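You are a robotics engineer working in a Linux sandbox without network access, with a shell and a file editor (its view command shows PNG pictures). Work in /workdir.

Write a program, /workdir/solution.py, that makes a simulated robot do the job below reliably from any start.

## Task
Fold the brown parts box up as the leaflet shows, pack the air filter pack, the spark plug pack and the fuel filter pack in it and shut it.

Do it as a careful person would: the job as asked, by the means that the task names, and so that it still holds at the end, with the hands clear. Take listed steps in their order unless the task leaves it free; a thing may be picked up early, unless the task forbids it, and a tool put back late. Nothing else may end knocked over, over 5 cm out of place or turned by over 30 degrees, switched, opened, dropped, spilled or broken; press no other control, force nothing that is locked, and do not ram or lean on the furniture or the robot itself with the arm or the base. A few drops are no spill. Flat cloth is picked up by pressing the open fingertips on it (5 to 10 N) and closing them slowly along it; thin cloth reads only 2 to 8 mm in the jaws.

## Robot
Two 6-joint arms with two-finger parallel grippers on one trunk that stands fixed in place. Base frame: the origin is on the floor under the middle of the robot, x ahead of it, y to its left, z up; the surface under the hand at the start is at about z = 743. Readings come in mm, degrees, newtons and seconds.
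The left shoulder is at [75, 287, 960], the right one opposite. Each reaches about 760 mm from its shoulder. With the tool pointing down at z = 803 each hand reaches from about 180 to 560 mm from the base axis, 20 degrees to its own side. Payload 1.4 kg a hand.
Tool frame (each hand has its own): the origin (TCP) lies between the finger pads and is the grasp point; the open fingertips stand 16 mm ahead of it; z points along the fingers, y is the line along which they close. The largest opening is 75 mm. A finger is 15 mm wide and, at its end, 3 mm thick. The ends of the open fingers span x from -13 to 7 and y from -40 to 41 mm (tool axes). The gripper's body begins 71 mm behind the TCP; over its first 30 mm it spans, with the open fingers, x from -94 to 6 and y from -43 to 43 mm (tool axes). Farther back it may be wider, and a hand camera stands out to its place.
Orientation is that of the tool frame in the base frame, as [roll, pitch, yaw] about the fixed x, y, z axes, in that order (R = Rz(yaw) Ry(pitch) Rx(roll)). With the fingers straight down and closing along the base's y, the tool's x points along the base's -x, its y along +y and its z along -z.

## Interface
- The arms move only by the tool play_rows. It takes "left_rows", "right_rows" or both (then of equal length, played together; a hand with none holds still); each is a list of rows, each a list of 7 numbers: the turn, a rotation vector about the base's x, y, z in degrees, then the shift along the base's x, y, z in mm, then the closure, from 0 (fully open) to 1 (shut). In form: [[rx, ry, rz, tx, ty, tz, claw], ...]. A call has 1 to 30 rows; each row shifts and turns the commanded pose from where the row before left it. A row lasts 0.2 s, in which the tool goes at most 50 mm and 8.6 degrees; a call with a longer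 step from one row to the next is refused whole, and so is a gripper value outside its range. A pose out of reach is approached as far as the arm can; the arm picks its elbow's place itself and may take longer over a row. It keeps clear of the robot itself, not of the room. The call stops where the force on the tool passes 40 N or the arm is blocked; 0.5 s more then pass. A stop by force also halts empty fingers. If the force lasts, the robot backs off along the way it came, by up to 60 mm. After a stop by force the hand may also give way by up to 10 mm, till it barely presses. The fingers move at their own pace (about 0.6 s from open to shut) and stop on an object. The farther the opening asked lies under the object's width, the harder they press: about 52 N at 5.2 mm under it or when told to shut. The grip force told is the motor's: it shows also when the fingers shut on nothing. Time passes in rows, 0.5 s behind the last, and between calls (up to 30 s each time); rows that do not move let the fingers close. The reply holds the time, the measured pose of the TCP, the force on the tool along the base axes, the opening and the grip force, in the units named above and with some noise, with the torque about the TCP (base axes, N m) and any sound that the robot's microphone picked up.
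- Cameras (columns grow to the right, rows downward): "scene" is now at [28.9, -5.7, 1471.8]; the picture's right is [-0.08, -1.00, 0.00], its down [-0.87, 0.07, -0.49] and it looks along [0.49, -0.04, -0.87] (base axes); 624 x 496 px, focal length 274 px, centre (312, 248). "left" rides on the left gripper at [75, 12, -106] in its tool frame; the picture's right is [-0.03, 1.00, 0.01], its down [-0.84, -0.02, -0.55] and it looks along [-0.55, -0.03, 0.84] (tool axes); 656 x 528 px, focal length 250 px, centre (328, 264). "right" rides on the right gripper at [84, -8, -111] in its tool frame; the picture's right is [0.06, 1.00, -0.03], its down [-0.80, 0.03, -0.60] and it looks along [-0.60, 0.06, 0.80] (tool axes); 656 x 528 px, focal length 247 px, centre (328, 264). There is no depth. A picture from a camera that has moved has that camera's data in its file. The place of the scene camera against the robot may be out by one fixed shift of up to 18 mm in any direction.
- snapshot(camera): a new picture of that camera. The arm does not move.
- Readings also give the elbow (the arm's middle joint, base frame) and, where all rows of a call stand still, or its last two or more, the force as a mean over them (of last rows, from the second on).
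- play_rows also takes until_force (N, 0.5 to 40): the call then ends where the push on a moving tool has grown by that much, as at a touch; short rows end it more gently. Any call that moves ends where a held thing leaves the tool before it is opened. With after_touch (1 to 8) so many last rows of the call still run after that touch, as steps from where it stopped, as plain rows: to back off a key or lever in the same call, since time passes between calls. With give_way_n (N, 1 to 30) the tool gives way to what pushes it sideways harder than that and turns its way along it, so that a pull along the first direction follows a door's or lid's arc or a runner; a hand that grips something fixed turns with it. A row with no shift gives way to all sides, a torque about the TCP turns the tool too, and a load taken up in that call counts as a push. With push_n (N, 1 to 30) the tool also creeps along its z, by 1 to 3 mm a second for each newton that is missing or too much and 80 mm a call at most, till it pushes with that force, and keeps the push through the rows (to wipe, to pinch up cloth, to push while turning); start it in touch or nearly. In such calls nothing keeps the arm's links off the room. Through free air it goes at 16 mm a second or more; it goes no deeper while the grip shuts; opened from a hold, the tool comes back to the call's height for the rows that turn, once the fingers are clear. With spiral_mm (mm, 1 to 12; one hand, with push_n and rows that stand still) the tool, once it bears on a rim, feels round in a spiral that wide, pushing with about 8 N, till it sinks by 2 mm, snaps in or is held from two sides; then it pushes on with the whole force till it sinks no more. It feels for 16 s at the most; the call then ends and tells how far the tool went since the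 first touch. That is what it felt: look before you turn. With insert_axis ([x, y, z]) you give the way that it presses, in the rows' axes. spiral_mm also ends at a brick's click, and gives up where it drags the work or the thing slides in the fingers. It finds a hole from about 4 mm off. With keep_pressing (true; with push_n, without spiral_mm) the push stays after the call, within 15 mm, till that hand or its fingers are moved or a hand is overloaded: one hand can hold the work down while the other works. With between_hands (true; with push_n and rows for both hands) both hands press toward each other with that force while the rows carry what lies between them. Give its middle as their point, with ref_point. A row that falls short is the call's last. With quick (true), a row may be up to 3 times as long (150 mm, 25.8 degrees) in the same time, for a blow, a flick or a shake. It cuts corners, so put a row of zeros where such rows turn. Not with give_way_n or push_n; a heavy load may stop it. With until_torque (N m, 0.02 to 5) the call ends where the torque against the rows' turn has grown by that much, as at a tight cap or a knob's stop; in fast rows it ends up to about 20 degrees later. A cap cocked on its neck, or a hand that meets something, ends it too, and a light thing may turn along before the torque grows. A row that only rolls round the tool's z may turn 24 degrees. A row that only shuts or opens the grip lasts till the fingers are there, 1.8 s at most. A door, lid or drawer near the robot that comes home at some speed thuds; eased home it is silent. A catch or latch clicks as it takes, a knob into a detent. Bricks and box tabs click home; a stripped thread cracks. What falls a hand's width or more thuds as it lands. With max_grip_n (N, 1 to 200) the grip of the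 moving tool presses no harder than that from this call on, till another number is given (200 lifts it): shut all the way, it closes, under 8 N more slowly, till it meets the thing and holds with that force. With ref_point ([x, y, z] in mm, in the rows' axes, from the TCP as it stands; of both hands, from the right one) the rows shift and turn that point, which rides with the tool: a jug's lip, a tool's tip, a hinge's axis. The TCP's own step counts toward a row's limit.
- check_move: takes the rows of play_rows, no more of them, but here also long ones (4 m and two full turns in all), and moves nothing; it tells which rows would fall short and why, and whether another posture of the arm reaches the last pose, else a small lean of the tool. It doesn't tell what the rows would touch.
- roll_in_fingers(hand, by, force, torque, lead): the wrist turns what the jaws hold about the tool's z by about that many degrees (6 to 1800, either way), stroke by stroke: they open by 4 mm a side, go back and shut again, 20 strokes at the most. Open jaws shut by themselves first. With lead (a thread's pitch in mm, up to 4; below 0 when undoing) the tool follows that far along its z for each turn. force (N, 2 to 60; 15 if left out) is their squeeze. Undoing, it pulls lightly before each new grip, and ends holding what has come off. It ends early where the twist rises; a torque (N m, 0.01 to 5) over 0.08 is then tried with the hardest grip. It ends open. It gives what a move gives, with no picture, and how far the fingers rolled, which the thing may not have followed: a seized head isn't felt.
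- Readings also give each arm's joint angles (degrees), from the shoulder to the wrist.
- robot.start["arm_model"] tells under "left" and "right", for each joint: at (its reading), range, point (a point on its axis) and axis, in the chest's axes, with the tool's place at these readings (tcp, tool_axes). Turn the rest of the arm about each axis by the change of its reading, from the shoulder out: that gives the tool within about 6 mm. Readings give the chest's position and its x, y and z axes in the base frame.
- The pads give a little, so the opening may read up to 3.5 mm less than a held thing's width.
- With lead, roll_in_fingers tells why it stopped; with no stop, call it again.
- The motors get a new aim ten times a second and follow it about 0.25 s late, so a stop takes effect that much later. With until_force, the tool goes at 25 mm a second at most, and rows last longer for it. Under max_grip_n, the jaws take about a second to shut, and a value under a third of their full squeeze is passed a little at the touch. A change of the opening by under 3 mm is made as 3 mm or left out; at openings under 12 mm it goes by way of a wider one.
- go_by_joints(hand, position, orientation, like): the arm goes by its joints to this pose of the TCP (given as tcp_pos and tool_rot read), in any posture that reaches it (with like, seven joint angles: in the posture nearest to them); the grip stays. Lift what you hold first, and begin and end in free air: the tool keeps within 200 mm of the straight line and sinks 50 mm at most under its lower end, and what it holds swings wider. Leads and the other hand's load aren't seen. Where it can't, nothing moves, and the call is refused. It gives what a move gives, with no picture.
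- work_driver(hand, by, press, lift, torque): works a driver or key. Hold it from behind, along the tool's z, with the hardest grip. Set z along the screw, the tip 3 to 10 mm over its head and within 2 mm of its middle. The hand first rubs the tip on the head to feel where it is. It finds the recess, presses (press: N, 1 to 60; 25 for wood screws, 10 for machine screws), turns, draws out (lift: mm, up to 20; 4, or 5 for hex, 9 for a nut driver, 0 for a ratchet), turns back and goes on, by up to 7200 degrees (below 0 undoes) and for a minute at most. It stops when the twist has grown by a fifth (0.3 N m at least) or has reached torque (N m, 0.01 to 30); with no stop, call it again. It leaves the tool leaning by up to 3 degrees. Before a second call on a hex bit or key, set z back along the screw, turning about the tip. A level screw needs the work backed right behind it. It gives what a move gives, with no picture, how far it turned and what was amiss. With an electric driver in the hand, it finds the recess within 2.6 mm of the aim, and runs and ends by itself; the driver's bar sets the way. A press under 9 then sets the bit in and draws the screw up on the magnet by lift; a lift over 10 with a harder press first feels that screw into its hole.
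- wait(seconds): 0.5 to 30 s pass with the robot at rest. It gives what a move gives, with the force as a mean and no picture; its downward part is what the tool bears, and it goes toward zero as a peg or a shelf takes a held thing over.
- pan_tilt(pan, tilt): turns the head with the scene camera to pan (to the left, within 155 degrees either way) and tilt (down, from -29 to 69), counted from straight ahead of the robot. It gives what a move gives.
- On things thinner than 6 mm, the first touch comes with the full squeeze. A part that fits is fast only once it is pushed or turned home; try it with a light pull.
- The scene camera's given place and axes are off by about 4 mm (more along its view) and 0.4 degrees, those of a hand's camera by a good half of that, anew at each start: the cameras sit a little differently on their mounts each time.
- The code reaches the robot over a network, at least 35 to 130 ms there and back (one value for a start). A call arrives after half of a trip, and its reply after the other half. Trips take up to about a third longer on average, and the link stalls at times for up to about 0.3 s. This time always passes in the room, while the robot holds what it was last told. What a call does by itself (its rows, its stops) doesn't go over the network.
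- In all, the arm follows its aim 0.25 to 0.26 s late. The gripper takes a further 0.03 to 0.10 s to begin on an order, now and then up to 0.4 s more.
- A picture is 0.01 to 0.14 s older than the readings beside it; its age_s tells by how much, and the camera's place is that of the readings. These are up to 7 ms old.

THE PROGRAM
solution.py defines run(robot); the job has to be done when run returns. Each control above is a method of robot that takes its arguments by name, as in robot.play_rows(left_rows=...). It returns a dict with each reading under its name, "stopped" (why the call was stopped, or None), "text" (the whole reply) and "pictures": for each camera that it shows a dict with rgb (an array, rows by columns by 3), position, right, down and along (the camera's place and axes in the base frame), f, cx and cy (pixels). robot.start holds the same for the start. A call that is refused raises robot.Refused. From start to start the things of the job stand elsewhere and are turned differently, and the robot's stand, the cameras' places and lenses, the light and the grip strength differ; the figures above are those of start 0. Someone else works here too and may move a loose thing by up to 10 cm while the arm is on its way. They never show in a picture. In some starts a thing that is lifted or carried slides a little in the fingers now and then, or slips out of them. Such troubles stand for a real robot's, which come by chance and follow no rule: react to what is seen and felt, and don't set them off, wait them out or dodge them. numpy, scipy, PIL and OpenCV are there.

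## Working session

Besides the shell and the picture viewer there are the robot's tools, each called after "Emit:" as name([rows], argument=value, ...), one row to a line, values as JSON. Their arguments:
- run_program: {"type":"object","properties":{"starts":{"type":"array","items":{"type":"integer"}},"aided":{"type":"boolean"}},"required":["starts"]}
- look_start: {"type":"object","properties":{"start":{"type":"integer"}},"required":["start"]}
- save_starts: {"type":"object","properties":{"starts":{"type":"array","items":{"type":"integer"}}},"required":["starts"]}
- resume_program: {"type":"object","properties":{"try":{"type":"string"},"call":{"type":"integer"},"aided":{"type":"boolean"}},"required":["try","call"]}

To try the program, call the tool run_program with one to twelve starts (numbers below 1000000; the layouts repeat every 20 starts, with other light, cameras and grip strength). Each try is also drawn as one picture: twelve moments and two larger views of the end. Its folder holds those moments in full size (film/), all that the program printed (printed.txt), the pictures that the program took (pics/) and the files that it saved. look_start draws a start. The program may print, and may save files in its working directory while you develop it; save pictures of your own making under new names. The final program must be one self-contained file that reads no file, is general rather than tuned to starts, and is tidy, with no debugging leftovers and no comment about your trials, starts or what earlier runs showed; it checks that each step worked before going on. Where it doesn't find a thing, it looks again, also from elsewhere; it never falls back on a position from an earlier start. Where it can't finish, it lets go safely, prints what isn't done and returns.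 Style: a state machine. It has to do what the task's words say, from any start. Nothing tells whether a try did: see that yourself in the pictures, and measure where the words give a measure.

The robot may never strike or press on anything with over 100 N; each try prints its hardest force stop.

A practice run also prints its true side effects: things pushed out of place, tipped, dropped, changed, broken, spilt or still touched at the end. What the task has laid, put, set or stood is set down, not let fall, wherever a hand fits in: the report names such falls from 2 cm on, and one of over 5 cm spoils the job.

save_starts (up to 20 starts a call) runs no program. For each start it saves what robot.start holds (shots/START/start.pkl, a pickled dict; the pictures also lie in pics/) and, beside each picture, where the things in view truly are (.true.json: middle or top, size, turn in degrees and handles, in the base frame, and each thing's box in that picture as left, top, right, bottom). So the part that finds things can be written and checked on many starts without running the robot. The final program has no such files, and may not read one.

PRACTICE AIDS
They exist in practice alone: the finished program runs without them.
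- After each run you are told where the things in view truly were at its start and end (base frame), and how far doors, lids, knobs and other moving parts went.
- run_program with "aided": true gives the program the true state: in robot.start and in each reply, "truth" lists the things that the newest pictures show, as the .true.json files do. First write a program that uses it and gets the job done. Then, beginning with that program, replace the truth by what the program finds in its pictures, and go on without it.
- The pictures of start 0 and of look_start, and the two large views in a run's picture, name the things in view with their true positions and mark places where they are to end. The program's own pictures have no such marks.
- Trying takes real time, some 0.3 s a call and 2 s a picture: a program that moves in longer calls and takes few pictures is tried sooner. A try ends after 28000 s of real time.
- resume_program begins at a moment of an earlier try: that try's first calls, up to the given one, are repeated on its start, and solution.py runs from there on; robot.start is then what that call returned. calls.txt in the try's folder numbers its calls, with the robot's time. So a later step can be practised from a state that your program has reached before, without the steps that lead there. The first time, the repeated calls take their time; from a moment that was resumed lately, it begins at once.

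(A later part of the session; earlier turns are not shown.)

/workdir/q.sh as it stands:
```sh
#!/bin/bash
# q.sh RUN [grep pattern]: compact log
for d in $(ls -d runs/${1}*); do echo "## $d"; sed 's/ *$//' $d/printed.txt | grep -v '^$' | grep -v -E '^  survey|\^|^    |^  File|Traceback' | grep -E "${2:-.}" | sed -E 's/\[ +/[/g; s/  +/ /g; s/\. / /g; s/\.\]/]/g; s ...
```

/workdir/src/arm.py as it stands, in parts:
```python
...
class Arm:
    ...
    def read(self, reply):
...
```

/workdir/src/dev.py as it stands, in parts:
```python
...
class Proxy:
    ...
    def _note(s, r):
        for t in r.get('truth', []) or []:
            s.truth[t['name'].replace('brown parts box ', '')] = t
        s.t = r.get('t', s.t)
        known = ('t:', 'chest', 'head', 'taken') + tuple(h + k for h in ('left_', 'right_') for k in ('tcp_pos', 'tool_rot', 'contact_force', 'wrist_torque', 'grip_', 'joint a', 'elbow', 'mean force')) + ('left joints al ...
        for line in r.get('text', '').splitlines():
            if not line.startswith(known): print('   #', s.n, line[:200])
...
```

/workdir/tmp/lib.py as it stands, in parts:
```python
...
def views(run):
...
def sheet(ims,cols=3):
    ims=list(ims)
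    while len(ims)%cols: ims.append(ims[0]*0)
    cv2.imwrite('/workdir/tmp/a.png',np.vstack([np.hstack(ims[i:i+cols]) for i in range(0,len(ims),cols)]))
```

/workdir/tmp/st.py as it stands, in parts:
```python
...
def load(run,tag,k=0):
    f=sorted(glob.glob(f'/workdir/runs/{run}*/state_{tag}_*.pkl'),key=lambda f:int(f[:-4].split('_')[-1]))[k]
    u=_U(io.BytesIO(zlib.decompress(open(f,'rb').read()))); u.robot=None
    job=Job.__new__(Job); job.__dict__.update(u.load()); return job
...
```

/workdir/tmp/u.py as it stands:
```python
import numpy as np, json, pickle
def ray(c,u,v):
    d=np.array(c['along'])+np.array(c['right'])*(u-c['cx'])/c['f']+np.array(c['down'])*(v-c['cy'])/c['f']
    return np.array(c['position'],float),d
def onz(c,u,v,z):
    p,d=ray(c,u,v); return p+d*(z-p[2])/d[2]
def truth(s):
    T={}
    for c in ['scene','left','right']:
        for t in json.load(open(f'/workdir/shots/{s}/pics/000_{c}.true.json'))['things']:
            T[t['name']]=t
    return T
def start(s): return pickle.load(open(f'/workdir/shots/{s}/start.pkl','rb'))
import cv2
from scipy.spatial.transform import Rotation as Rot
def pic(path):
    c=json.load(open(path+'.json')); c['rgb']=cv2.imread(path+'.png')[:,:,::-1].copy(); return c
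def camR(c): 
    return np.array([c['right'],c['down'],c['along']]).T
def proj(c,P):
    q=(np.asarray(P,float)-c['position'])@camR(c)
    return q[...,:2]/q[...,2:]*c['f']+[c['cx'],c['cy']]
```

```bash
cd /workdir && W=190 ./q.sh 060_start4; W=190 ./q.sh 060_start17 'slid|off|==|T end|Trouble|FINAL|hold'
```

```text
## runs/060_start4
== survey call 0 t 0.0
 blank [425 -75 742 12] 0.96504855
 calibrate left 2 [-0.1 -0.3 -0.1 -3 -0.7 2.5] [-2.4 -0.2 0.2 -0 -0.1 -0.1] [434.4 -83.2 741.4 11.9]
 calibrate right 2 [-1.7 0.4 -0.2 0.6 -1.8 0 ] [0.4 -0.7 -1.3 0.1 0.1 0 ] [425.9 -80.1 742.3 11.5]
 seek air [379.4 -391.3] [94.8 56.7 22 ] 1.0 8
 seek spark [642.2 -277.7] [85.9 25.9 23.9] 1.2 4
 seek fuel [452.3 334.4] [65.2 31.6 24.3] 2.5 4
 goal [390 -85] 0.0
T end n23 421 -79 742 13 0 d [5 -1 0]
T air f [380.0, -391.0, 752.0] -23.0 0 [93.0, 55.0, 23.0]
T spark [639.0, -272.0, 753.0] -82.0 0 [91.0, 28.0, 24.0]
T fuel [442.0, 336.0, 752.0] -56.0 0 [63.0, 31.0, 23.0]
== clear call 23 t 29.9
T end n24 421 -79 742 13 0 d [5 -1 0]
== place call 24 t 29.9
 blank [428 -81 742.3 12 ] 0.96484023
 locate scene 1.0 287 [-1.8 1.3 -0.5] {}
 off 28 12
 slide 1.0 [(0, 220), (0, -45)]
 hold left [1.2 1.1 1.3] [-2.1 -0.1 11.5]
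 hold right [-1.4 -1.2 -2.2] [1.1 0.2 9.8]
 slid [8 -2.3 0 ] [-45.4 3.6 0 ] [5.8 -1.2 0 ] [-7.7 -0.3 0 ] [-5.5 2.3 -2.2] [5.1 -1.3 3.8] [-4.3 0.2 9 ] [4 1.3 11.5]
T end n40 416 -81 742 10 0 d [10 1 0]
== place call 40 t 55.5
 blank [422 -81 742.3 10 ] 0.9606312
 locate scene 1.0 287 [-0.8 -1.7 -0.7] {}
 off 25 9
 slide 1.0 [(0, 220), (0, -45)]
 hold left [0.6 -0.1 1.3] [-2.5 0.7 11.8]
 hold right [-1.1 -1.3 -2 ] [0.7 0.4 7.1]
 slid [4.1 -0 0 ] [-38.9 3.7 0 ] [3.3 -0.1 0 ] [-8.3 0 0 ] [2.6 -0.3 -1.3] [-0.6 -0.9 3.7] [-3.7 -1.4 11.5] [6.5 0.4 9.4]
T end n58 412 -82 742 10 0 d [9 -1 0]
== place call 58 t 85.6
 blank [416 -84 742.3 8 ] 0.9505868
 locate scene 1.0 286 [0.7 0.2 0.7] {}
 off 21 9
 slide 1.0 [(0, 220), (0, -45)]
 hold left [0.9 1.1 1.5] [0.1 1.1 10.7]
 hold right [-0.9 -1.4 -2.4] [0.5 0.5 8.5]
 slid [7 0.1 0 ] [-33.6 3.5 0 ] [5.8 0.1 0 ] [-7.7 0 0 ] [5 0 -1.7] [2.3 -0.6 3.6] [-7 -0.6 12.6] [5.9 1.6 9.7]
T end n76 410 -83 742 9 0 d [7 -1 0]
== place call 76 t 115.7
 blank [416 -84 742.3 8 ] 0.9612933
 locate scene 1.0 288 [-0.4 0.1 0.4] {}
 off 20 8
 slide 1.0 [(0, 220), (0, -45)]
 hold left [1.6 0.7 1.5] [0.4 -0.6 10.9]
 hold right [-1.8 0.6 -2.5] [-0.2 -0.1 10.2]
 slid [6.9 0.1 0 ] [-32 3.5 0 ] [5.9 0.3 0 ] [-8 0.1 0 ] [5.2 0.7 -1.7] [0.6 -0.8 3.7] [-4.6 -1.8 12 ] [6.5 0.9 9.9]
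T end n94 409 -83 742 9 0 d [7 -1 0]
== place call 94 t 145.6
 blank [413 -84 742.3 8 ] 0.96186006
 locate scene 1.0 286 [1.3 -0.3 0.3] {}
 off 19 8
 slide 1.0 [(0, 220), (0, -45)]
 hold left [0.9 -0.2 1.3] [0 -0.8 11.8]
 hold right [-1.2 -1.3 -2.1] [0.3 0.5 7.7]
 slid [7.6 0.1 0 ] [-30.8 3.3 0 ] [6.4 0.2 0 ] [-7.9 0.2 0 ] [5.6 0.2 -1.7] [1.6 -1.2 2.9] [-5.7 0.3 11.7] [5 1.1 10.2]
T end n112 408 -83 742 9 0 d [6 -1 0]
== place call 112 t 175.6
 blank [413 -84 742.3 8 ] 0.9653466
 locate scene 1.0 288 [0 -0.5 -0.1] {}
 off 18 8
 slide 1.0 [(0, 220), (0, -45)]
 hold left [0.6 0.2 1.3] [-0.9 1.3 12 ]
 hold right [-0.8 -0.2 -2.3] [0.3 -0.7 10.5]
 slid [7.3 0.4 0 ] [-29.1 3.2 0 ] [5.9 0.1 0 ] [-8.4 0.1 0 ] [5 -0.2 -1.5] [-0.3 -1.2 3.9] [-5.1 -0.6 10.6] [6.1 -0.7 10 ]
T end n130 405 -83 742 9 0 d [8 -1 0]
== place call 130 t 205.5
 blank [410 -84 742.3 8 ] 0.9656032
 locate scene 1.0 287 [0.1 -0.7 -0.4] {}
 off 15 8
 slide 1.0 [(0, 220), (0, -45)]
 hold left [1.3 0.9 1.5] [-0.5 0.6 10.1]
 hold right [0 -0.8 -1.9] [1.4 0.9 8.1]
 slid [9 0.2 0 ] [-26.1 2.7 0 ] [6.4 0.1 0 ] [-7.6 -0.3 0 ] [-2.1 0.7 -2.1] [3.5 -2.2 2.9] [-5.1 -1 7 ] [4.8 0.4 9.9]
T end n148 403 -84 742 7 0 d [7 -1 0]
== place call 148 t 235.3
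 blank [407 -84 742.3 6 ] 0.96383315
 locate scene 1.0 288 [0.4 -1.3 -0 ] {}
 off 13 6
 slide 1.0 [(0, 220), (0, -45)]
 hold left [1.1 -0 1.4] [-2.7 0.6 11.3]
 hold right [-0.3 -1.1 -1.7] [1.8 -0.5 8.5]
 slid [5.4 0.7 0 ] [-22.2 2.3 0 ] [4.5 0.8 0 ] [-8.2 0 0 ] [3.9 0.8 -1.7] [1 -1 3.7] [-4.2 -0.5 12.9] [5.8 0.2 10.5]
T end n166 400 -84 742 7 0 d [8 -1 0]
FINAL place fear-=0 bear-=0 wing-=0 side-=0 front=0 rim=-0 inner=-0 back=0 lid=-0 flap=0 fear+=0 wing+=0 bear+=0 side+=0
## runs/060_start17
== survey call 0 t 0.0
T end n22 505 17 745 53 0 d [4 -8 1]
== clear call 22 t 28.2
T end n44 505 17 745 53 0 d [4 -8 1]
== clear call 44 t 58.2
T end n66 505 17 745 53 0 d [4 -8 1]
== clear call 66 t 88.8
T end n67 505 17 745 53 0 d [4 -8 1]
== place call 67 t 88.8
 off 114 52
 slide 1.0 [(0, 220), (-60, -45)]
 hold left [1.8 3 -0.5] [-0.4 0.9 10.2]
 hold right [-1.6 1 -1.7] [-0.4 0 8.2]
 slid [31.4 -55.5 -0 ] [-155.3 97.8 -0 ] [2.8 -4.5 -0 ] [-6.1 4.8 -0 ] [-2.6 0.9 -0.3] [5.9 -1.6 2.7] [-3 0.3 8.4] [4.7 1 13.3]
T end n86 448 -66 745 19 0 d [61 76 1]
== place call 86 t 118.6
 off 44 19
 slide 1.0 [(0, 220), (0, -45)]
 hold left [0.6 1.3 -0.4] [0.1 -0.4 12.4]
 hold right [-0.2 -2 -1.8] [1.7 1 10.4]
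 slid [13.9 -5.6 0 ] [-71.5 8.7 0 ] [4.7 -0.8 0 ] [-7.2 1.4 0 ] [-2.8 2.9 -0.2] [2.8 0.5 3.1] [-3.5 -0.1 8.7] [6.5 0.4 9.4]
T end n105 423 -77 745 10 0 d [28 4 1]
== place call 105 t 149.4
 off 24 9
 slide 1.0 [(0, 220), (0, -45)]
 hold left [-1.1 2 -0.1] [0.2 0.4 9.3]
 hold right [-0.9 0.3 -1.3] [-0.7 0 8.7]
 slid [4.9 1.9 0 ] [-37.2 5.3 0 ] [3.9 1.5 0 ] [-8.6 0.6 0 ] [3.3 1 0 ] [-0.9 -0.9 3 ] [-4.2 -1.3 10.7] [5.2 0.2 10.6]
T end n123 417 -78 745 9 0 d [8 -7 1]
== place call 123 t 179.0
 off 19 8
 slide 1.0 [(0, 220), (0, -45)]
 hold left [0.6 4.1 -0.3] [-2 1.8 11.1]
 hold right [-0.1 -1.1 -1.8] [-2.2 0.2 9.6]
 slid [6.5 1.6 0 ] [-31.1 4.3 0 ] [5.2 1.2 0 ] [-8.8 0.7 0 ] [2.6 0.8 -0.1] [4 -1 3.4] [-4.1 -1.2 8.6] [5.4 2.2 11.4]
T end n141 411 -78 745 7 0 d [9 -7 1]
== place call 141 t 208.6
 off 15 6
 slide 1.0 [(0, 220), (0, -45)]
 hold left [0.2 2.1 0.1] [1.4 -0.3 10.4]
 hold right [0 -2.1 -1.6] [0.4 0.9 9.7]
 slid [4.5 1.2 0 ] [-23.7 2.7 0 ] [3.9 1.1 0 ] [-8 0.1 0 ] [3.4 1.1 -0.1] [2.3 -0.9 3 ] [-2 -2.2 11 ] [6 0.9 9.8]
T end n159 409 -79 745 6 0 d [5 -6 1]
== place call 159 t 238.2
 off 12 6
 slide 1.0 [(0, 220), (0, -45)]
 hold left [-0.2 3 -0.1] [1 0.1 11.6]
 hold right [0.3 -1.6 -1.3] [1.5 0.4 7.3]
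 slid [5.8 1.5 0 ] [-20.7 2.7 0 ] [4.7 1.1 0 ] [-7.8 0.6 0 ] [3.5 0.4 -0 ] [4.1 -0.9 2.9] [-5.3 -2.1 10.1] [6.2 1.1 9.5]
T end n177 406 -79 745 5 0 d [5 -7 1]
== place call 177 t 267.8
 off 10 5
 slide 1.0 [(0, 220), (0, -45)]
 hold left [0.1 1.9 -0.2] [-3.4 1.2 10.3]
 hold right [-0.2 -1 -1.4] [1.2 0.5 10.4]
 slid [5.1 1.1 0 ] [-17 2.1 0 ] [4.1 0.7 0 ] [-8.1 0.6 0 ] [3.3 0.2 -0.1] [0.8 -0.7 2.8] [-3 -2.4 9.9] [6.5 -0.4 9.8]
T end n195 401 -79 745 5 0 d [7 -7 1]
== place call 195 t 297.7
 off 7 4
T end n229 401 -79 745 5 0 d [1 -8 2]
== sides call 229 t 349.1
 hold left [-6.3 10.8 -8.8] [-3.1 4.8 30.6]
 hold right [-2.6 -5.7 -8.1] [-0.4 0.5 25.5]
T end n346 406 -79 745 5 0 d [1 -8 2]
== ears call 346 t 515.2
 hold right [-4.6 -3.4 -5.3] [-1.9 0 21 ]
T end n403 405 -79 745 5 0 d [1 -12 2]
== ears call 403 t 581.1
 hold left [-4.6 6.7 -3.3] [-2.1 3.6 26 ]
T end n470 407 -81 745 4 0 d [1 -7 2]
== ears call 470 t 664.8
T end n471 407 -81 745 4 0 d [1 -7 2]
== front call 471 t 664.8
 hold left [-3.2 9.5 -6.6] [-2.6 2 25.6]
T end n525 408 -81 745 4 0 d [-1 -10 2]
== lock call 525 t 733.4
!! Trouble lock 531 the finger has not met the top of the front wall
== clear call 540 t 754.7
T end n541 389 1 745 -6 0 d [1 -12 2]
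FINAL place wing-=0 lid=0 flap=0 bear-=88 side-=88 back=-0 wing+=0 fear-=85 bear+=83 front=41 side+=84 fear+=81 rim=35 inner=70
```

```bash
cd /workdir && W=190 ./q.sh 060_start22 | sed -n '/== front/,$p' | head -90
```

```text
== front call 444 t 613.0
 hold left [-5.1 8.4 -7.5] [-1.3 0.3 23.4]
 locate right 0.82 190 [2.1 -2.3 -0.1] {'inner': -2.0}
 13/1 20/0 27/0 32/0 36/0 40/0 45/1 50/1 56/1 62/1 68/1 74/1 81/1 88/1
T n467 374 -79 735 0 0 d [9 1 4] inner=19 rim=26 front=67 fear+=86
 4/1 17/1 28/1 39/1 48/1 58/2 68/3 76/3 80/4 81/5 82/7 83/9 87/10 89/12 90/14 92/15 100/17
 roll [99.5 26 ]
 pinch 24.0 [-1.6 -78.9 49 ]
 pinch 18.9 [-1.5 -78.6 49.6]
 pinch 6.2 [-1.6 -74.7 50.6]
T n490 374 -79 735 0 0 d [9 1 4] inner=127 rim=41 front=90 side+=90 fear-=90 fear+=90 side-=90
!! Trouble front 490 the front wall is not rolled up between the fingers roll_front
T clear n499 374 -79 735 0 0 d [9 1 4] inner=69 front=52 side+=85 fear-=86 fear+=84
 blank [383 -75 739.1 0 ] 0.9558939
 locate scene 0.64 324 [0.1 -1.8 0.2] {}
 judge scene {'front': 45, 'rim': 90, 'inner': 50}
== front call 501 t 682.2
 hold left [-2.9 11.3 -7.1] [-0.2 0.9 24.9]
 locate right 0.54 226 [2.4 -8 0.5] {'inner': 2.0}
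 locate right 0.55 229 [1.8 -6.4 -0.2] {'inner': -0.0}
 23/1 33/0 40/0 45/0 52/0 56/0 61/0 65/0 71/1 74/1 81/1 85/1 88/1
T n522 374 -79 735 0 0 d [13 -12 4] front=72 fear+=87 side-=88
 168/1
 roll [208.2 24.8]
 pinch 0.3 [0 -87.3 15.3]
 pinch 0.3 [0 -87.3 15.3]
 pinch 0.3 [0 -87.3 15.3]
T n529 374 -79 735 0 0 d [13 -12 4] front=83 fear-=89
!! Trouble front 529 the front wall is not rolled up between the fingers roll_front
T clear n538 374 -79 735 0 0 d [13 -12 4] front=52 fear-=86 fear+=84
 blank [383 -78 739.1 0 ] 0.95332474
 locate scene 0.78 353 [0.7 2 0.2] {}
 judge scene {'front': 60, 'rim': 0, 'inner': 50}
== front call 540 t 737.3
 hold left [-4.8 7.8 -7.2] [-1.2 1.6 24.1]
 locate right 0.5 210 [1.6 -8.2 0.3] {'inner': 12.0}
 locate right 0.49 221 [1 -8.8 -0.3] {'inner': 2.0}
 14/1 24/0 33/0 40/0 48/0 55/0 63/0 71/0 78/0 86/0 90/0
T n559 374 -79 735 0 0 d [12 -14 4]
 8/0 19/0 31/0 43/0 56/1 70/1 81/0 87/1 102/2
 roll [101.8 28.8]
 pinch 14.0 [-3.2 -98.6 23.8]
 pinch 2.4 [-3.3 -115.6 29.6]
 pinch 2.2 [-3.3 -116.2 29.7]
T n574 374 -79 735 0 0 d [12 -14 4] inner=74 rim=26 front=-0 fear+=81
!! Trouble front 574 the front wall is not rolled up between the fingers roll_front
T clear n583 374 -79 735 0 0 d [12 -14 4] inner=59 rim=33 front=14
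FINAL front inner=59 rim=33 bear+=90 front=14 wing+=0 back=0 side+=85 fear-=86 fear+=81 lid=-0 side-=88 flap=0 wing-=0 bear-=88
```

```bash
cd /workdir && W=190 ./q.sh 060_start17 | sed -n '/== front/,$p' | head -60; echo; W=190 ./q.sh 060_start26 | sed -n '/== sides/,$p' | head -120
```

```text
== front call 471 t 664.8
 hold left [-3.2 9.5 -6.6] [-2.6 2 25.6]
 locate right 0.81 191 [-1.3 -2.7 -0.6] {'inner': -5.0}
 9/1 17/1 23/0 28/0 32/0 36/1 40/1 45/1 51/1 57/2 63/2 70/1 77/1 84/1 90/1
T n495 408 -81 745 4 0 d [-1 -10 2] front=75 fear+=87 rim=13 inner=23
 8/1 20/1 32/1 39/1 47/2 56/3 67/4 79/4 90/4 96/4 99/5
 roll [98.9 42.5]
 pinch 11.9 [-1.4 -74.5 16.8]
 pinch 8.2 [-1.6 -75.6 16.3]
 pinch 8.2 [-1.6 -75.6 16.3]
T n512 408 -81 745 4 0 d [-1 -10 2] side-=88 fear-=90 front=90 side+=88 fear+=90 rim=58 inner=121
 latch 0 8.2 [-2.2 -76.4 13.8] 0
 latch -6 8.9 [-2.4 -75.5 13.5] 0
 latch -12 10.2 [-3 -75 13.5] 0
 latch -12 12.2 [-2.8 -76.3 13.3] 0
 latch -17 15.5 [-2.9 -77.1 12.5] 0
T latch_front n520 408 -81 745 4 0 d [-1 -10 2] fear-=86 front=52 side+=84 fear+=83 rim=35 inner=70
T end n525 408 -81 745 4 0 d [-1 -10 2]
== lock call 525 t 733.4
 locate right 0.76 174 [0 -21.2 0 ] {}
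 press [-55.6 -80.6 -2 ]
T press_down:right n531 389 1 745 -6 0 d [19 -113 2] front=41 fear+=81
!! Trouble lock 531 the finger has not met the top of the front wall
T clear n536 389 1 745 -6 0 d [19 -113 2]
 blank [401 -6 746.8 -6 ] 0.5466622
 locate scene 0.49 371 [-10.8 -6.5 -1.7] {}
 judge scene {'front': 45, 'rim': 90, 'inner': 0}
 seek air [381.1 -393.4] [95.7 56.7 22 ] 1.1 4
 seek spark [459.2 -422 ] [85.2 25.9 23.9] 2.3 4
 seek fuel [393.5 374.8] [65.7 31.8 24.4] 2.1 7
== clear call 540 t 754.7
T end n541 389 1 745 -6 0 d [1 -12 2]
FINAL place wing-=0 lid=0 flap=0 bear-=88 side-=88 back=-0 wing+=0 fear-=85 bear+=83 front=41 side+=84 fear+=81 rim=35 inner=70

== sides call 212 t 294.6
 locate right 0.94 89 [-0.7 -1.3 -0.1] {}
 pry 66.0 47.3 47 [-2.8 2.4 -6.8]
T n220 393 -80 742 2 0 d [-3 -3 2] side+=18
 pry 59.0 47.8 42 [2.4 3.8 -6.5]
T n225 389 -79 742 2 0 d [1 -4 2] side+=59
 pry 47.6 45.0 44 [1.6 4.2 -6.8]
T n230 389 -79 742 2 0 d [1 -4 2] side+=68
T pry:side+ n234 388 -79 742 2 0 d [2 -4 2] side+=32
 locate right 0.65 114 [-8.5 1.2 -0 ] {}
 # 240 right hand out of reach, approached as far as the arm can: row 1 (row 1: the arm would meet the robot's body; short by 5.0 mm and 1.0 degrees)
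 # 241 stops so far: 1, the hardest at 50 N
 # 241 stopped in row 3 (right hand): the force on the tool passed its limit at 50 N (the readings are from after the stop); 
 pry 67.9 61.1 -2 [-6.3 -6.2 -3.4]
T n242 390 -80 742 2 0 d [-9 -2 2]
 # 243 stops so far: 1, the hardest at 50 N
 # 244 stops so far: 1, the hardest at 50 N
 # 245 stops so far: 1, the hardest at 50 N
T pry:side- n246 389 -80 742 2 0 d [-8 -2 2]
 # 247 stops so far: 1, the hardest at 50 N
 # 248 stops so far: 1, the hardest at 50 N
 # 249 stops so far: 1, the hardest at 50 N
 # 250 stops so far: 1, the hardest at 50 N
 hold left [-1 10.1 -10.2] [-1.9 0.4 25 ]
 # 251 stops so far: 1, the hardest at 50 N
 # 252 stops so far: 1, the hardest at 50 N
 locate right 0.93 154 [1.4 0.5 0 ] {'side+': 5.0}
 # 254 stops so far: 1, the hardest at 50 N
 # 255 stops so far: 1, the hardest at 50 N
 8/2 # 256 stops so far: 1, the hardest at 50 N
 18/3 # 257 stops so far: 1, the hardest at 50 N
 31/3 # 258 stops so far: 1, the hardest at 50 N
 45/3 # 259 stops so far: 1, the hardest at 50 N
 61/3 # 260 stops so far: 1, the hardest at 50 N
 78/3 # 261 stops so far: 1, the hardest at 50 N
 88/2 # 262 stops so far: 1, the hardest at 50 N
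 95/3 # 263 stops so far: 1, the hardest at 50 N
 103/3 # 264 stops so far: 1, the hardest at 50 N
 113/4 # 265 stops so far: 1, the hardest at 50 N
 122/5 # 266 stops so far: 1, the hardest at 50 N
 140/5 # 267 stops so far: 1, the hardest at 50 N
 143/4 # 268 stops so far: 1, the hardest at 50 N
 145/6 # 269 stops so far: 1, the hardest at 50 N
 147/8 # 270 stops so far: 1, the hardest at 50 N
 149/9 # 271 stops so far: 1, the hardest at 50 N
 152/11 # 272 stops so far: 1, the hardest at 50 N
 157/12
T n273 387 -83 742 0 0 d [-4 2 2] bear+=-14 side+=142 fear+=-14
 # 274 stops so far: 1, the hardest at 50 N
 # 275 stops so far: 1, the hardest at 50 N
 # 276 stops so far: 1, the hardest at 50 N
 # 277 stops so far: 1, the hardest at 50 N
 # 278 stops so far: 1, the hardest at 50 N
 # 279 stops so far: 1, the hardest at 50 N
 # 280 stops so far: 1, the hardest at 50 N
 # 281 stops so far: 1, the hardest at 50 N
T fold_side:side+ n282 387 -83 742 0 0 d [-4 2 2] bear+=-1 side+=77 fear+=-1
 # 283 stops so far: 1, the hardest at 50 N
 # 284 stops so far: 1, the hardest at 50 N
 # 285 stops so far: 1, the hardest at 50 N
 # 286 stops so far: 1, the hardest at 50 N
 # 287 stops so far: 1, the hardest at 50 N
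 hold right [-10 -4 -7.1] [-0.6 -0.1 28.9]
 # 288 stops so far: 1, the hardest at 50 N
 # 289 stops so far: 1, the hardest at 50 N
 locate left 0.71 109 [3 -0.8 -0.4] {'side-': 1.0}
 # 291 stops so far: 1, the hardest at 50 N
 # 292 stops so far: 1, the hardest at 50 N
 12/2 # 293 stops so far: 1, the hardest at 50 N
 54/3 # 294 stops so far: 1, the hardest at 50 N
 77/1 # 295 stops so far: 1, the hardest at 50 N
 94/0 # 296 stops so far: 1, the hardest at 50 N
 110/0 # 297 stops so far: 1, the hardest at 50 N
 125/0 # 298 stops so far: 1, the hardest at 50 N
 141/0 # 299 stops so far: 1, the hardest at 50 N
 156/0
T n300 387 -83 742 0 0 d [-1 1 2]
 # 301 stops so far: 1, the hardest at 50 N
 # 302 stops so far: 1, the hardest at 50 N
!! Trouble sides 302 the finger has missed the panel side- g fold_side overfold
 # 303 stops so far: 1, the hardest at 50 N
 # 304 stops so far: 1, the hardest at 50 N
 # 305 stops so far: 1, the hardest at 50 N
 # 306 stops so far: 1, the hardest at 50 N
 # 307 stops so far: 1, the hardest at 50 N
 # 308 stops so far: 1, the hardest at 50 N
 # 309 stops so far: 1, the hardest at 50 N
T clear n310 387 -83 742 0 0 d [-1 1 2]
 # 311 stops so far: 1, the hardest at 50 N
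 blank [386 -84 744.3 0 ] 0.81568944
 locate scene 0.81 304 [-1.3 -0.2 -0.3] {}
== sides call 312 t 445.1
 # 313 stops so far: 1, the hardest at 50 N
 # 314 stops so far: 1, the hardest at 50 N
 locate right 0.68 129 [-0.7 -1 -0.2] {}
 # 316 stops so far: 1, the hardest at 50 N
 # 317 stops so far: 1, the hardest at 50 N
 # 318 stops so far: 1, the hardest at 50 N
 # 319 stops so far: 1, the hardest at 50 N
 pry 60.6 43.7 46 [-6.6 1.6 -1.2]
T n320 387 -83 742 0 0 d [-3 -2 2]
 # 321 stops so far: 1, the hardest at 50 N
 # 322 stops so far: 1, the hardest at 50 N
 # 323 stops so far: 1, the hardest at 50 N
 # 324 stops so far: 1, the hardest at 50 N
 pry 60.6 43.9 46 [-6.5 1.6 -1.3]
T n325 387 -83 742 0 0 d [-3 -2 2]
 # 326 stops so far: 1, the hardest at 50 N
 # 327 stops so far: 1, the hardest at 50 N
 # 328 stops so far: 1, the hardest at 50 N
 # 329 stops so far: 1, the hardest at 50 N
 pry 60.6 47.3 46 [-7 1.5 -1.4]
T n330 386 -83 742 0 0 d [-2 -2 2] side-=5
 # 331 stops so far: 1, the hardest at 50 N
 # 332 stops so far: 1, the hardest at 50 N
 # 333 stops so far: 1, the hardest at 50 N
T pry:side- n334 386 -83 742 0 0 d [-2 -2 2]
 # 335 stops so far: 1, the hardest at 50 N
 # 336 stops so far: 1, the hardest at 50 N
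 # 337 stops so far: 1, the hardest at 50 N
```

```bash
cd /workdir && python3 - <<'E'
s=open('q.sh').read()
s=s.replace("sed 's/ *$//' $d/printed.txt |","perl -0pe 's/ *# \\d+ stops so far[^\\n]*\\n//g' $d/printed.txt | sed 's/ *$//' |")
open('q.sh','w').write(s)
s=open('src/dev.py').read()
s=s.replace("known = ('t:', 'chest',","known = ('t:', 'stops so far', 'chest',")
open('src/dev.py','w').write(s)
E
W=170 ./q.sh 060_start26 | sed -n '/pry:side- n334/,$p' | head -120
```

```text
./q.sh: line 3: perl: command not found
```

```bash
cd /workdir && python3 - <<'E'
s=open('q.sh').read()
s=s.replace("perl -0pe 's/ *# \\d+ stops so far[^\\n]*\\n//g' $d/printed.txt |","sed -z -E 's/ *# [0-9]+ stops so far[^\\n]*\\n//g' $d/printed.txt |")
open('q.sh','w').write(s)
E
W=170 ./q.sh 060_start26 | sed -n '/pry:side- n334/,$p' | head -120; W=170 ./q.sh 060_start26 'calibrate|T end' | head -20
```

```text
T pry:side- n334 386 -83 742 0 0 d [-2 -2 2]
 hold right [-10 -1.9 -6.9] [0.6 -0.3 28.7]
 locate left 0.56 112 [0.1 1.9 0.5] {'side-': -6.0}
 14/2 20/2 25/3 33/5 42/5 54/6 78/6 101/4 116/3 132/3 138/2 142/3 145/5 148/6 150/8 151/9 155/10 160/11
T n360 387 -82 742 0 0 d [-3 -1 2] fear-=-69 side-=158 bear-=-69
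T fold_side:side- n369 387 -82 742 0 0 d [-3 -1 2] fear-=-33 side-=82 bear-=-33
T end n370 387 -82 742 0 0 d [-3 -1 2]
== ears call 370 t 527.2
 hold right [-11.6 -1.1 -5.7] [-0.5 -2.5 25 ]
 locate left 0.72 189 [3.8 -1.5 -0.8] {'side-': 6.0, 'bear-': 1.0}
 -19/1 -5/0 7/0 18/0 27/0 37/1 53/1 61/1 75/2 87/2 98/2 117/2 133/1 147/1 160/1 163/1
T n395 387 -82 742 0 0 d [1 -3 2] bear-=165
 locate left 0.68 196 [-0.5 -2.2 -0.4] {}
 judge left {'bear-': 85}
T fold_ear:bear- n399 387 -82 742 0 0 d [1 -5 2] side-=89 bear-=90
 locate left 0.69 235 [-0.5 2.2 0.6] {'side+': 7.0, 'bear+': 0.0}
 -16/1 -4/0 6/0 15/1 29/1 41/1 54/1 67/1 80/1 96/1 110/1 125/1 143/0 156/0 163/0
T n419 387 -82 742 0 0 d [0 -3 2] bear+=167
 locate left 0.6 212 [0.4 -0.8 -0.6] {}
 judge left {'bear+': 90}
T fold_ear:bear+ n423 387 -82 742 0 0 d [0 -3 2] bear+=89 side+=82
T end n426 387 -82 742 0 0 d [0 -3 2]
== ears call 426 t 595.2
 locate right 0.46 139 [-0.2 -0.9 0.3] {}
 locate right 0.3 138 [3.5 0.4 -1 ] {}
!! Trouble ears 430 the box is not where it was g pry sight_box
T clear n435 387 -82 742 0 0 d [0 -4 2]
 blank [386 -84 744.3 0 ] 0.86415523
 locate scene 0.82 348 [-1.1 0.9 -0.8] {}
== ears call 437 t 609.5
 locate right 0.45 148 [0.2 -2.6 0.5] {}
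 locate right 0.27 148 [5.3 -3.8 0.6] {}
!! Trouble ears 440 the box is not where it was g pry sight_box
T clear n445 387 -82 742 0 0 d [-2 -1 2]
 blank [386 -84 744.3 0 ] 0.8635372
 locate scene 0.82 348 [-1.1 0.9 -0.8] {}
== ears call 447 t 622.3
 locate right 0.4 146 [0.6 -2.7 0.3] {}
 locate right 0.52 140 [1.1 -4.8 0.3] {}
 pry 60.6 55.1 46 [-7.3 -5 -2.7]
T n455 387 -87 742 0 0 d [-1 -1 2] rim=13 inner=34
T pry:inner n459 387 -85 742 0 0 d [-1 -3 2] rim=0 inner=11
 hold left [1.1 4.5 -3.8] [-2.3 2.2 23.9]
 locate right 0.64 233 [-1 -1.6 -0.3] {'side-': 4.0, 'fear-': 2.0}
 -36/1 -23/1 -11/1 1/1 14/1 25/1 37/2 50/2 62/2 75/2 91/2 110/2 130/1 150/0 164/0
T n483 387 -86 742 0 0 d [-2 -4 2] fear-=167 side-=79
 locate right 0.55 165 [-2.1 -0.9 0.2] {}
 judge right {'fear-': 90}
T fold_ear:fear- n487 388 -86 742 0 0 d [-5 -4 2] fear-=88
 locate right 0.69 221 [2.5 -0.1 0.4] {'side+': 5.0, 'fear+': 3.0}
 1/1 2/0 4/2 6/3 10/5 16/6
T n499 384 -86 742 -2 0 d [1 -5 2] fear+=4
!! Trouble ears 501 the ear fear+ has stuck at 16 degrees g fold_ear
T clear n509 384 -86 742 -2 0 d [1 -5 2] fear+=1
FINAL ears fear-=88 front=0 lid=-0 back=-0 rim=0 wing+=0 bear+=89 inner=11 side-=80 flap=0 wing-=0 bear-=90 side+=82 fear+=1
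## runs/060_start26
 calibrate left 2 [0.3 -0.2 -0.1 -0.7 1.4 -2.8] [-1.1 0.2 0.3 -0 -0.1 0 ] [307.7 98.3 744.7 20.4]
 calibrate right 2 [0 0.2 -0.2 1.3 -0.1 -4 ] [0.7 2.4 -0.3 -0 0.1 0.1] [303.7 96.5 743 20.1]
T end n46 304 97 742 20 0 d [-0 -1 1]
T end n92 304 97 742 20 0 d [-0 -1 1]
T end n138 304 97 742 20 0 d [-0 -1 1]
T end n139 304 97 742 20 0 d [-0 -1 1]
T end n160 386 -60 742 6 0 d [-82 156 1]
T end n178 393 -80 742 2 0 d [-7 19 1]
 calibrate left 4 [0.5 0.1 -0.1 -0.8 2.9 -2.5] [-1.1 0.8 -0.6 0 0 0 ] [399.8 -73.6 741.8 2 ]
 calibrate right 4 [-0.3 0.2 -0.6 1.9 0 -3.4] [0.8 2.5 -1.1 -0 0.2 0.1] [390.4 -81.8 744.3 1.1]
T end n212 393 -80 742 2 0 d [-3 -2 2]
T end n370 387 -82 742 0 0 d [-3 -1 2]
T end n426 387 -82 742 0 0 d [0 -3 2]
```

```bash
cd /workdir && cat tmp/mos.py; cat tmp/lib.py | head -60; python3 - <<'E'
import pickle
V=pickle.load(open('runs/060_start26/views.pkl','rb'))
for i,v in enumerate(V):
    if v['n']>300: print(i,v['n'],v['cam'],v['tag'],{k:v['true'][k] for k in ('front','rim','inner','side+','fear+','side-')}, v['truth']['brown parts box']['tilt'])
E
ls runs/060_start26/pics | tail -12; grep -h "out of reach" runs/*/printed.txt | cut -c1-260 | sort -u | head -20
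```

```text
import sys,glob,cv2,numpy as np
# mos.py run cols scale sel...   sel: index into sorted pics (python slice or int); hand pics are turned upright
fs=sorted(glob.glob(glob.glob(f'/workdir/runs/{sys.argv[1]}*')[0]+'/pics/*.png'))
cols=int(sys.argv[2]); sc=float(sys.argv[3]); sel=[]
for a in sys.argv[4:]:
    if a in('left','right','scene'): fs=[f for f in fs if a in f]; continue
    sel+= fs[slice(*[int(x) if x else None for x in a.split(':')])] if ':' in a else [fs[int(a)]]
ims=[]
for f in sel:
    m=cv2.imread(f)
    if 'scene' in f: m=cv2.resize(m[130:380,157:467],(656,528),interpolation=cv2.INTER_CUBIC)
    else: m=m[::-1,::-1].copy()
    m=cv2.convertScaleAbs(m,alpha=min(2,235/np.percentile(m,97)))
    m=cv2.resize(m,None,fx=sc,fy=sc,interpolation=cv2.INTER_AREA); cv2.putText(m,f.split('/')[-1][:-4],(3,14),0,.5,(0,255,255),1); ims.append(m)
while len(ims)%cols: ims.append(ims[0]*0)
cv2.imwrite('/workdir/tmp/a.png',np.vstack([np.hstack(ims[i:i+cols]) for i in range(0,len(ims),cols)]))
import sys; sys.path.insert(0,'/workdir/tmp')
from u import *
for _n in ('kin','model','arm','view','find'): exec(compile(open(f'/workdir/src/{_n}.py').read(),_n,'exec'))
np.set_printoptions(suppress=True,linewidth=200,precision=2)
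import glob
def note(*a,**k): pass
def views(run):
    d=glob.glob(f'/workdir/runs/{run}*')[0]; V=pickle.load(open(d+'/views.pkl','rb')); fs=sorted(glob.glob(d+'/pics/*.png'),key=lambda f:int(f.split('/')[-1].split('_')[0])); fs=fs[-len(V):]
    st=start(7); arms={h:Arm(h,st) for h in HANDS}
    for r,f in zip(V,fs):
        assert r['cam'] in f
        v=View.__new__(View); v.rgb=cv2.imread(f)[...,::-1].copy(); v.log=np.log(v.rgb.astype(np.float32)+6); v.f=r['f']; v.centre=r['centre']; v.arm=arms.get(r['cam']); v.name=r['cam']
        v.camera=lambda *a,C=r['C']:C; v.gripper=cv2.imdecode(r['gripper'],0); v.slope=v.bench=None; v.r=r
        for h,(T,w,q) in r['hands'].items():
            if h!=v.name: a=arms[h]; a.width=w; a.q_read=q; a.as_read=T; v.hide(a)
        yield v
def align(v,box,angles):
    x=np.zeros(6); S=stacked_poses(angles); T=inv(v.camera())@box
    f=lambda x:T@small_pose(x)@S
    for reach in (10,5,3) if v.arm else (4,3,3):
        m,n=match_edges(v,f(x),reach); x,e=gauss_newton(lambda x:misses(v,f(x),m),x,0,np.array([3,3,1.5,.3,.3,1]),max(.6,reach/5))
    return box@small_pose(x),x,(abs(e)<1.2).sum()/max(n,40)
def overlay(v,box,angles,size=(400,320)):
    P=inv(v.camera())@box@stacked_poses(angles); Q=place(P,EDGE_OWNER,EDGE); uv=v.pixels(Q[in_sight(P,Q)]); m=v.rgb[...,::-1]
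    if v.arm is None: c=v.project(apply(box,[0,60,0])).astype(int); o=c-[110,88]; k=size[0]/220; m=m[o[1]:o[1]+176,o[0]:o[0]+220]
    else: o=0; k=size[0]/656
    m=cv2.resize(m,size,interpolation=cv2.INTER_CUBIC); m=cv2.convertScaleAbs(m,alpha=min(2,235/np.percentile(m,97)))
    for p in (uv-o+.5)*k-.5:
        if 0<=p[0]<size[0]-1 and 0<=p[1]<size[1]-1: m[int(round(p[1])),int(round(p[0]))]=(255,255,0)
    return m if v.arm is None else m[::-1,::-1]
def sheet(ims,cols=3):
    ims=list(ims)
    while len(ims)%cols: ims.append(ims[0]*0)
    cv2.imwrite('/workdir/tmp/a.png',np.vstack([np.hstack(ims[i:i+cols]) for i in range(0,len(ims),cols)]))
77 310 scene clear {'front': 0.0, 'rim': -0.0, 'inner': -0.0, 'side+': 77.4, 'fear+': -1.3, 'side-': 0.0} 0
78 312 scene  {'front': 0.0, 'rim': -0.0, 'inner': -0.0, 'side+': 77.4, 'fear+': -1.3, 'side-': 0.0} 0
79 315 right  {'front': 0.0, 'rim': -0.0, 'inner': -0.0, 'side+': 77.4, 'fear+': -1.3, 'side-': 0.0} 0
80 320 right  {'front': 0.0, 'rim': -0.0, 'inner': -0.0, 'side+': 77.4, 'fear+': -1.3, 'side-': 0.2} 0
81 325 right  {'front': 0.0, 'rim': -0.0, 'inner': -0.0, 'side+': 77.4, 'fear+': -1.2, 'side-': 0.3} 0
82 330 right  {'front': 0.0, 'rim': -0.0, 'inner': -0.0, 'side+': 77.4, 'fear+': -1.2, 'side-': 5.2} 0
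83 334 scene pry:side- {'front': 0.0, 'rim': -0.0, 'inner': -0.0, 'side+': 77.4, 'fear+': -1.2, 'side-': 5.2} 0
84 340 left  {'front': 0.0, 'rim': -0.0, 'inner': -0.0, 'side+': 77.4, 'fear+': -1.2, 'side-': 5.2} 0
85 360 left  {'front': 0.0, 'rim': -0.0, 'inner': -0.0, 'side+': 77.4, 'fear+': -1.2, 'side-': 158.4} 0
86 369 scene fold_side:side- {'front': 0.0, 'rim': -0.0, 'inner': -0.0, 'side+': 77.4, 'fear+': -1.2, 'side-': 81.5} 0
87 370 scene end {'front': 0.0, 'rim': -0.0, 'inner': -0.0, 'side+': 77.4, 'fear+': -1.2, 'side-': 81.5} 0
88 377 left  {'front': 0.0, 'rim': -0.0, 'inner': -0.0, 'side+': 77.4, 'fear+': -1.2, 'side-': 81.5} 0
89 395 left  {'front': 0.0, 'rim': -0.0, 'inner': -0.0, 'side+': 77.4, 'fear+': -1.2, 'side-': 81.4} 0
90 398 left  {'front': 0.0, 'rim': -0.0, 'inner': -0.0, 'side+': 77.4, 'fear+': -1.2, 'side-': 88.7} 0
91 399 scene fold_ear:bear- {'front': 0.0, 'rim': -0.0, 'inner': -0.0, 'side+': 77.4, 'fear+': -1.2, 'side-': 88.7} 0
92 402 left  {'front': 0.0, 'rim': -0.0, 'inner': -0.0, 'side+': 77.4, 'fear+': -1.2, 'side-': 88.7} 0
93 419 left  {'front': 0.0, 'rim': -0.0, 'inner': -0.0, 'side+': 76.9, 'fear+': -1.2, 'side-': 88.7} 0
94 422 left  {'front': 0.0, 'rim': -0.0, 'inner': -0.0, 'side+': 81.7, 'fear+': -1.2, 'side-': 88.7} 0
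95 423 scene fold_ear:bear+ {'front': 0.0, 'rim': -0.0, 'inner': -0.0, 'side+': 81.7, 'fear+': -1.2, 'side-': 88.7} 0
96 426 scene end {'front': 0.0, 'rim': -0.0, 'inner': -0.0, 'side+': 81.7, 'fear+': -1.2, 'side-': 88.7} 0
97 430 right  {'front': 0.0, 'rim': -0.0, 'inner': -0.0, 'side+': 81.7, 'fear+': -1.2, 'side-': 88.7} 0
98 435 scene clear {'front': 0.0, 'rim': -0.0, 'inner': -0.0, 'side+': 81.7, 'fear+': -1.2, 'side-': 88.7} 0
99 437 scene  {'front': 0.0, 'rim': -0.0, 'inner': -0.0, 'side+': 81.7, 'fear+': -1.2, 'side-': 88.7} 0
100 440 right  {'front': 0.0, 'rim': -0.0, 'inner': -0.0, 'side+': 81.7, 'fear+': -1.2, 'side-': 88.7} 0
101 445 scene clear {'front': 0.0, 'rim': -0.0, 'inner': -0.0, 'side+': 81.7, 'fear+': -1.2, 'side-': 88.7} 0
102 447 scene  {'front': 0.0, 'rim': -0.0, 'inner': -0.0, 'side+': 81.7, 'fear+': -1.2, 'side-': 88.7} 0
103 450 right  {'front': 0.0, 'rim': -0.0, 'inner': -0.0, 'side+': 81.7, 'fear+': -1.2, 'side-': 88.7} 0
104 455 right  {'front': -0.1, 'rim': 13.0, 'inner': 33.7, 'side+': 81.6, 'fear+': -1.2, 'side-': 88.7} 0
105 459 scene pry:inner {'front': -0.0, 'rim': 0.3, 'inner': 10.8, 'side+': 81.6, 'fear+': -1.2, 'side-': 88.7} 0
106 466 right  {'front': 0.0, 'rim': 0.3, 'inner': 10.8, 'side+': 81.6, 'fear+': -1.2, 'side-': 88.7} 0
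107 483 right  {'front': 0.0, 'rim': 0.3, 'inner': 10.8, 'side+': 81.6, 'fear+': -1.2, 'side-': 79.4} 0
108 486 right  {'front': 0.0, 'rim': 0.3, 'inner': 10.8, 'side+': 81.6, 'fear+': -1.2, 'side-': 80.1} 0
109 487 scene fold_ear:fear- {'front': 0.0, 'rim': 0.3, 'inner': 10.8, 'side+': 81.6, 'fear+': -1.2, 'side-': 80.1} 0
110 491 right  {'front': -0.0, 'rim': 0.3, 'inner': 10.8, 'side+': 81.6, 'fear+': -1.2, 'side-': 80.1} 0
111 499 right  {'front': 1.3, 'rim': 0.3, 'inner': 10.8, 'side+': 82.9, 'fear+': 3.8, 'side-': 80.1} 0
112 509 scene clear {'front': 0.5, 'rim': 0.3, 'inner': 10.8, 'side+': 81.7, 'fear+': 1.2, 'side-': 80.1} 0
509_right.json
509_right.png
513_right.json
513_right.png
514_scene.json
514_scene.png
518_right.json
518_right.png
526_right.json
526_right.png
536_scene.json
536_scene.png
   # 240 right hand out of reach, approached as far as the arm can: row 1 (row 1: the arm would meet the robot's body; short by 5.0 mm and 1.0 degrees)
   # 322 left hand out of reach, approached as far as the arm can: row 12 (row 12: the arm can't take that pose from this posture; short by 18.0 mm and 4.0 degrees)
   # 322 left hand out of reach, approached as far as the arm can: row 2 (row 2: the arm would meet the other arm; short by 29.0 mm and 0.0 degrees)
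   # 338 left hand out of reach, approached as far as the arm can: row 12 (row 12: the arm can't take that pose from this posture; short by 25.0 mm and 5.0 degrees)
   # 361 left hand out of reach, approached as far as the arm can: row 7 (row 7: the arm can't take that pose from this posture; short by 16.0 mm and 6.0 degrees)
   # 362 left hand out of reach, approached as far as the arm can: row 7 (row 7: joint 4 at its end (1 is at the shoulder); short by 6.0 mm and 0.0 degrees)
   # 508 left hand out of reach, approached as far as the arm can: row 2 (row 2: the arm would meet the other arm; short by 4.0 mm and 1.0 degrees)
   # 509 left hand out of reach, approached as far as the arm can: row 1 (row 1: the arm would meet the other arm; short by 14.0 mm and 3.0 degrees)
   # 510 left hand out of reach, approached as far as the arm can: row 1 (row 1: the arm would meet the other arm; short by 18.0 mm and 4.0 degrees)
   # 511 left hand out of reach, approached as far as the arm can: row 1 (row 1: the arm would meet the other arm; short by 23.0 mm and 5.0 degrees)
   # 511 left hand out of reach, approached as far as the arm can: row 1 (row 1: the arm would meet the other arm; short by 3.0 mm and 1.0 degrees)
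   # 512 left hand out of reach, approached as far as the arm can: row 1 (row 1: the arm would meet the other arm; short by 12.0 mm and 3.0 degrees)
   # 512 left hand out of reach, approached as far as the arm can: row 1 (row 1: the arm would meet the other arm; short by 24.0 mm and 5.0 degrees)
   # 513 left hand out of reach, approached as far as the arm can: row 1 (row 1: the arm would meet the other arm; short by 16.0 mm and 3.0 degrees)
   # 514 left hand out of reach, approached as far as the arm can: row 1 (row 1: the arm would meet the other arm; short by 19.0 mm and 4.0 degrees)
   # 515 left hand out of reach, approached as far as the arm can: row 1 (row 1: the arm would meet the other arm; short by 22.0 mm and 5.0 degrees)
   # 515 left hand out of reach, approached as far as the arm can: row 1 (row 1: the arm would meet the other arm; short by 3.0 mm and 1.0 degrees)
   # 516 left hand out of reach, approached as far as the arm can: row 1 (row 1: the arm would meet the other arm; short by 13.0 mm and 3.0 degrees)
   # 516 left hand out of reach, approached as far as the arm can: row 1 (row 1: the arm would meet the other arm; short by 24.0 mm and 5.0 degrees)
   # 517 left hand out of reach, approached as far as the arm can: row 1 (row 1: the arm would meet the other arm; short by 17.0 mm and 4.0 degrees)
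```

```bash
cd /workdir && grep -n -A14 "'side+': 5.0, 'fear+'" runs/060_start26/printed.txt | cut -c1-100; python3 - <<'E'
exec(open('tmp/lib.py').read())
vs=list(views('060_start26'))
ims=[]
for i in (110,111,103,79,80,82):
    v=vs[i]; m=v.rgb[::-1,::-1,::-1]; m=cv2.convertScaleAbs(m,alpha=min(2,235/np.percentile(m,97))); ims.append(cv2.resize(m,(525,422)))
sheet(ims)
E
```

```text
385:  locate right 0.69 221 [ 2.5 -0.1  0.4] {'side+': 5.0, 'fear+': 3.0}
386-   # 492 stops so far: 1, the hardest at 50 N
387-   # 493 stops so far: 1, the hardest at 50 N
388- 1/1   # 494 stops so far: 1, the hardest at 50 N
389- 2/0   # 495 stops so far: 1, the hardest at 50 N
390- 4/2   # 496 stops so far: 1, the hardest at 50 N
391- 6/3   # 497 stops so far: 1, the hardest at 50 N
392- 10/5   # 498 stops so far: 1, the hardest at 50 N
393- 16/6 
394-T  n499 384 -86 742 -2 0 d [ 1. -5.  2.] fear+=4
395-   # 500 stops so far: 1, the hardest at 50 N
396-   # 501 stops so far: 1, the hardest at 50 N
397-!! Trouble ears 501 the ear fear+ has stuck at 16 degrees g fold_ear
398-   # 502 stops so far: 1, the hardest at 50 N
399-   # 503 stops so far: 1, the hardest at 50 N
```

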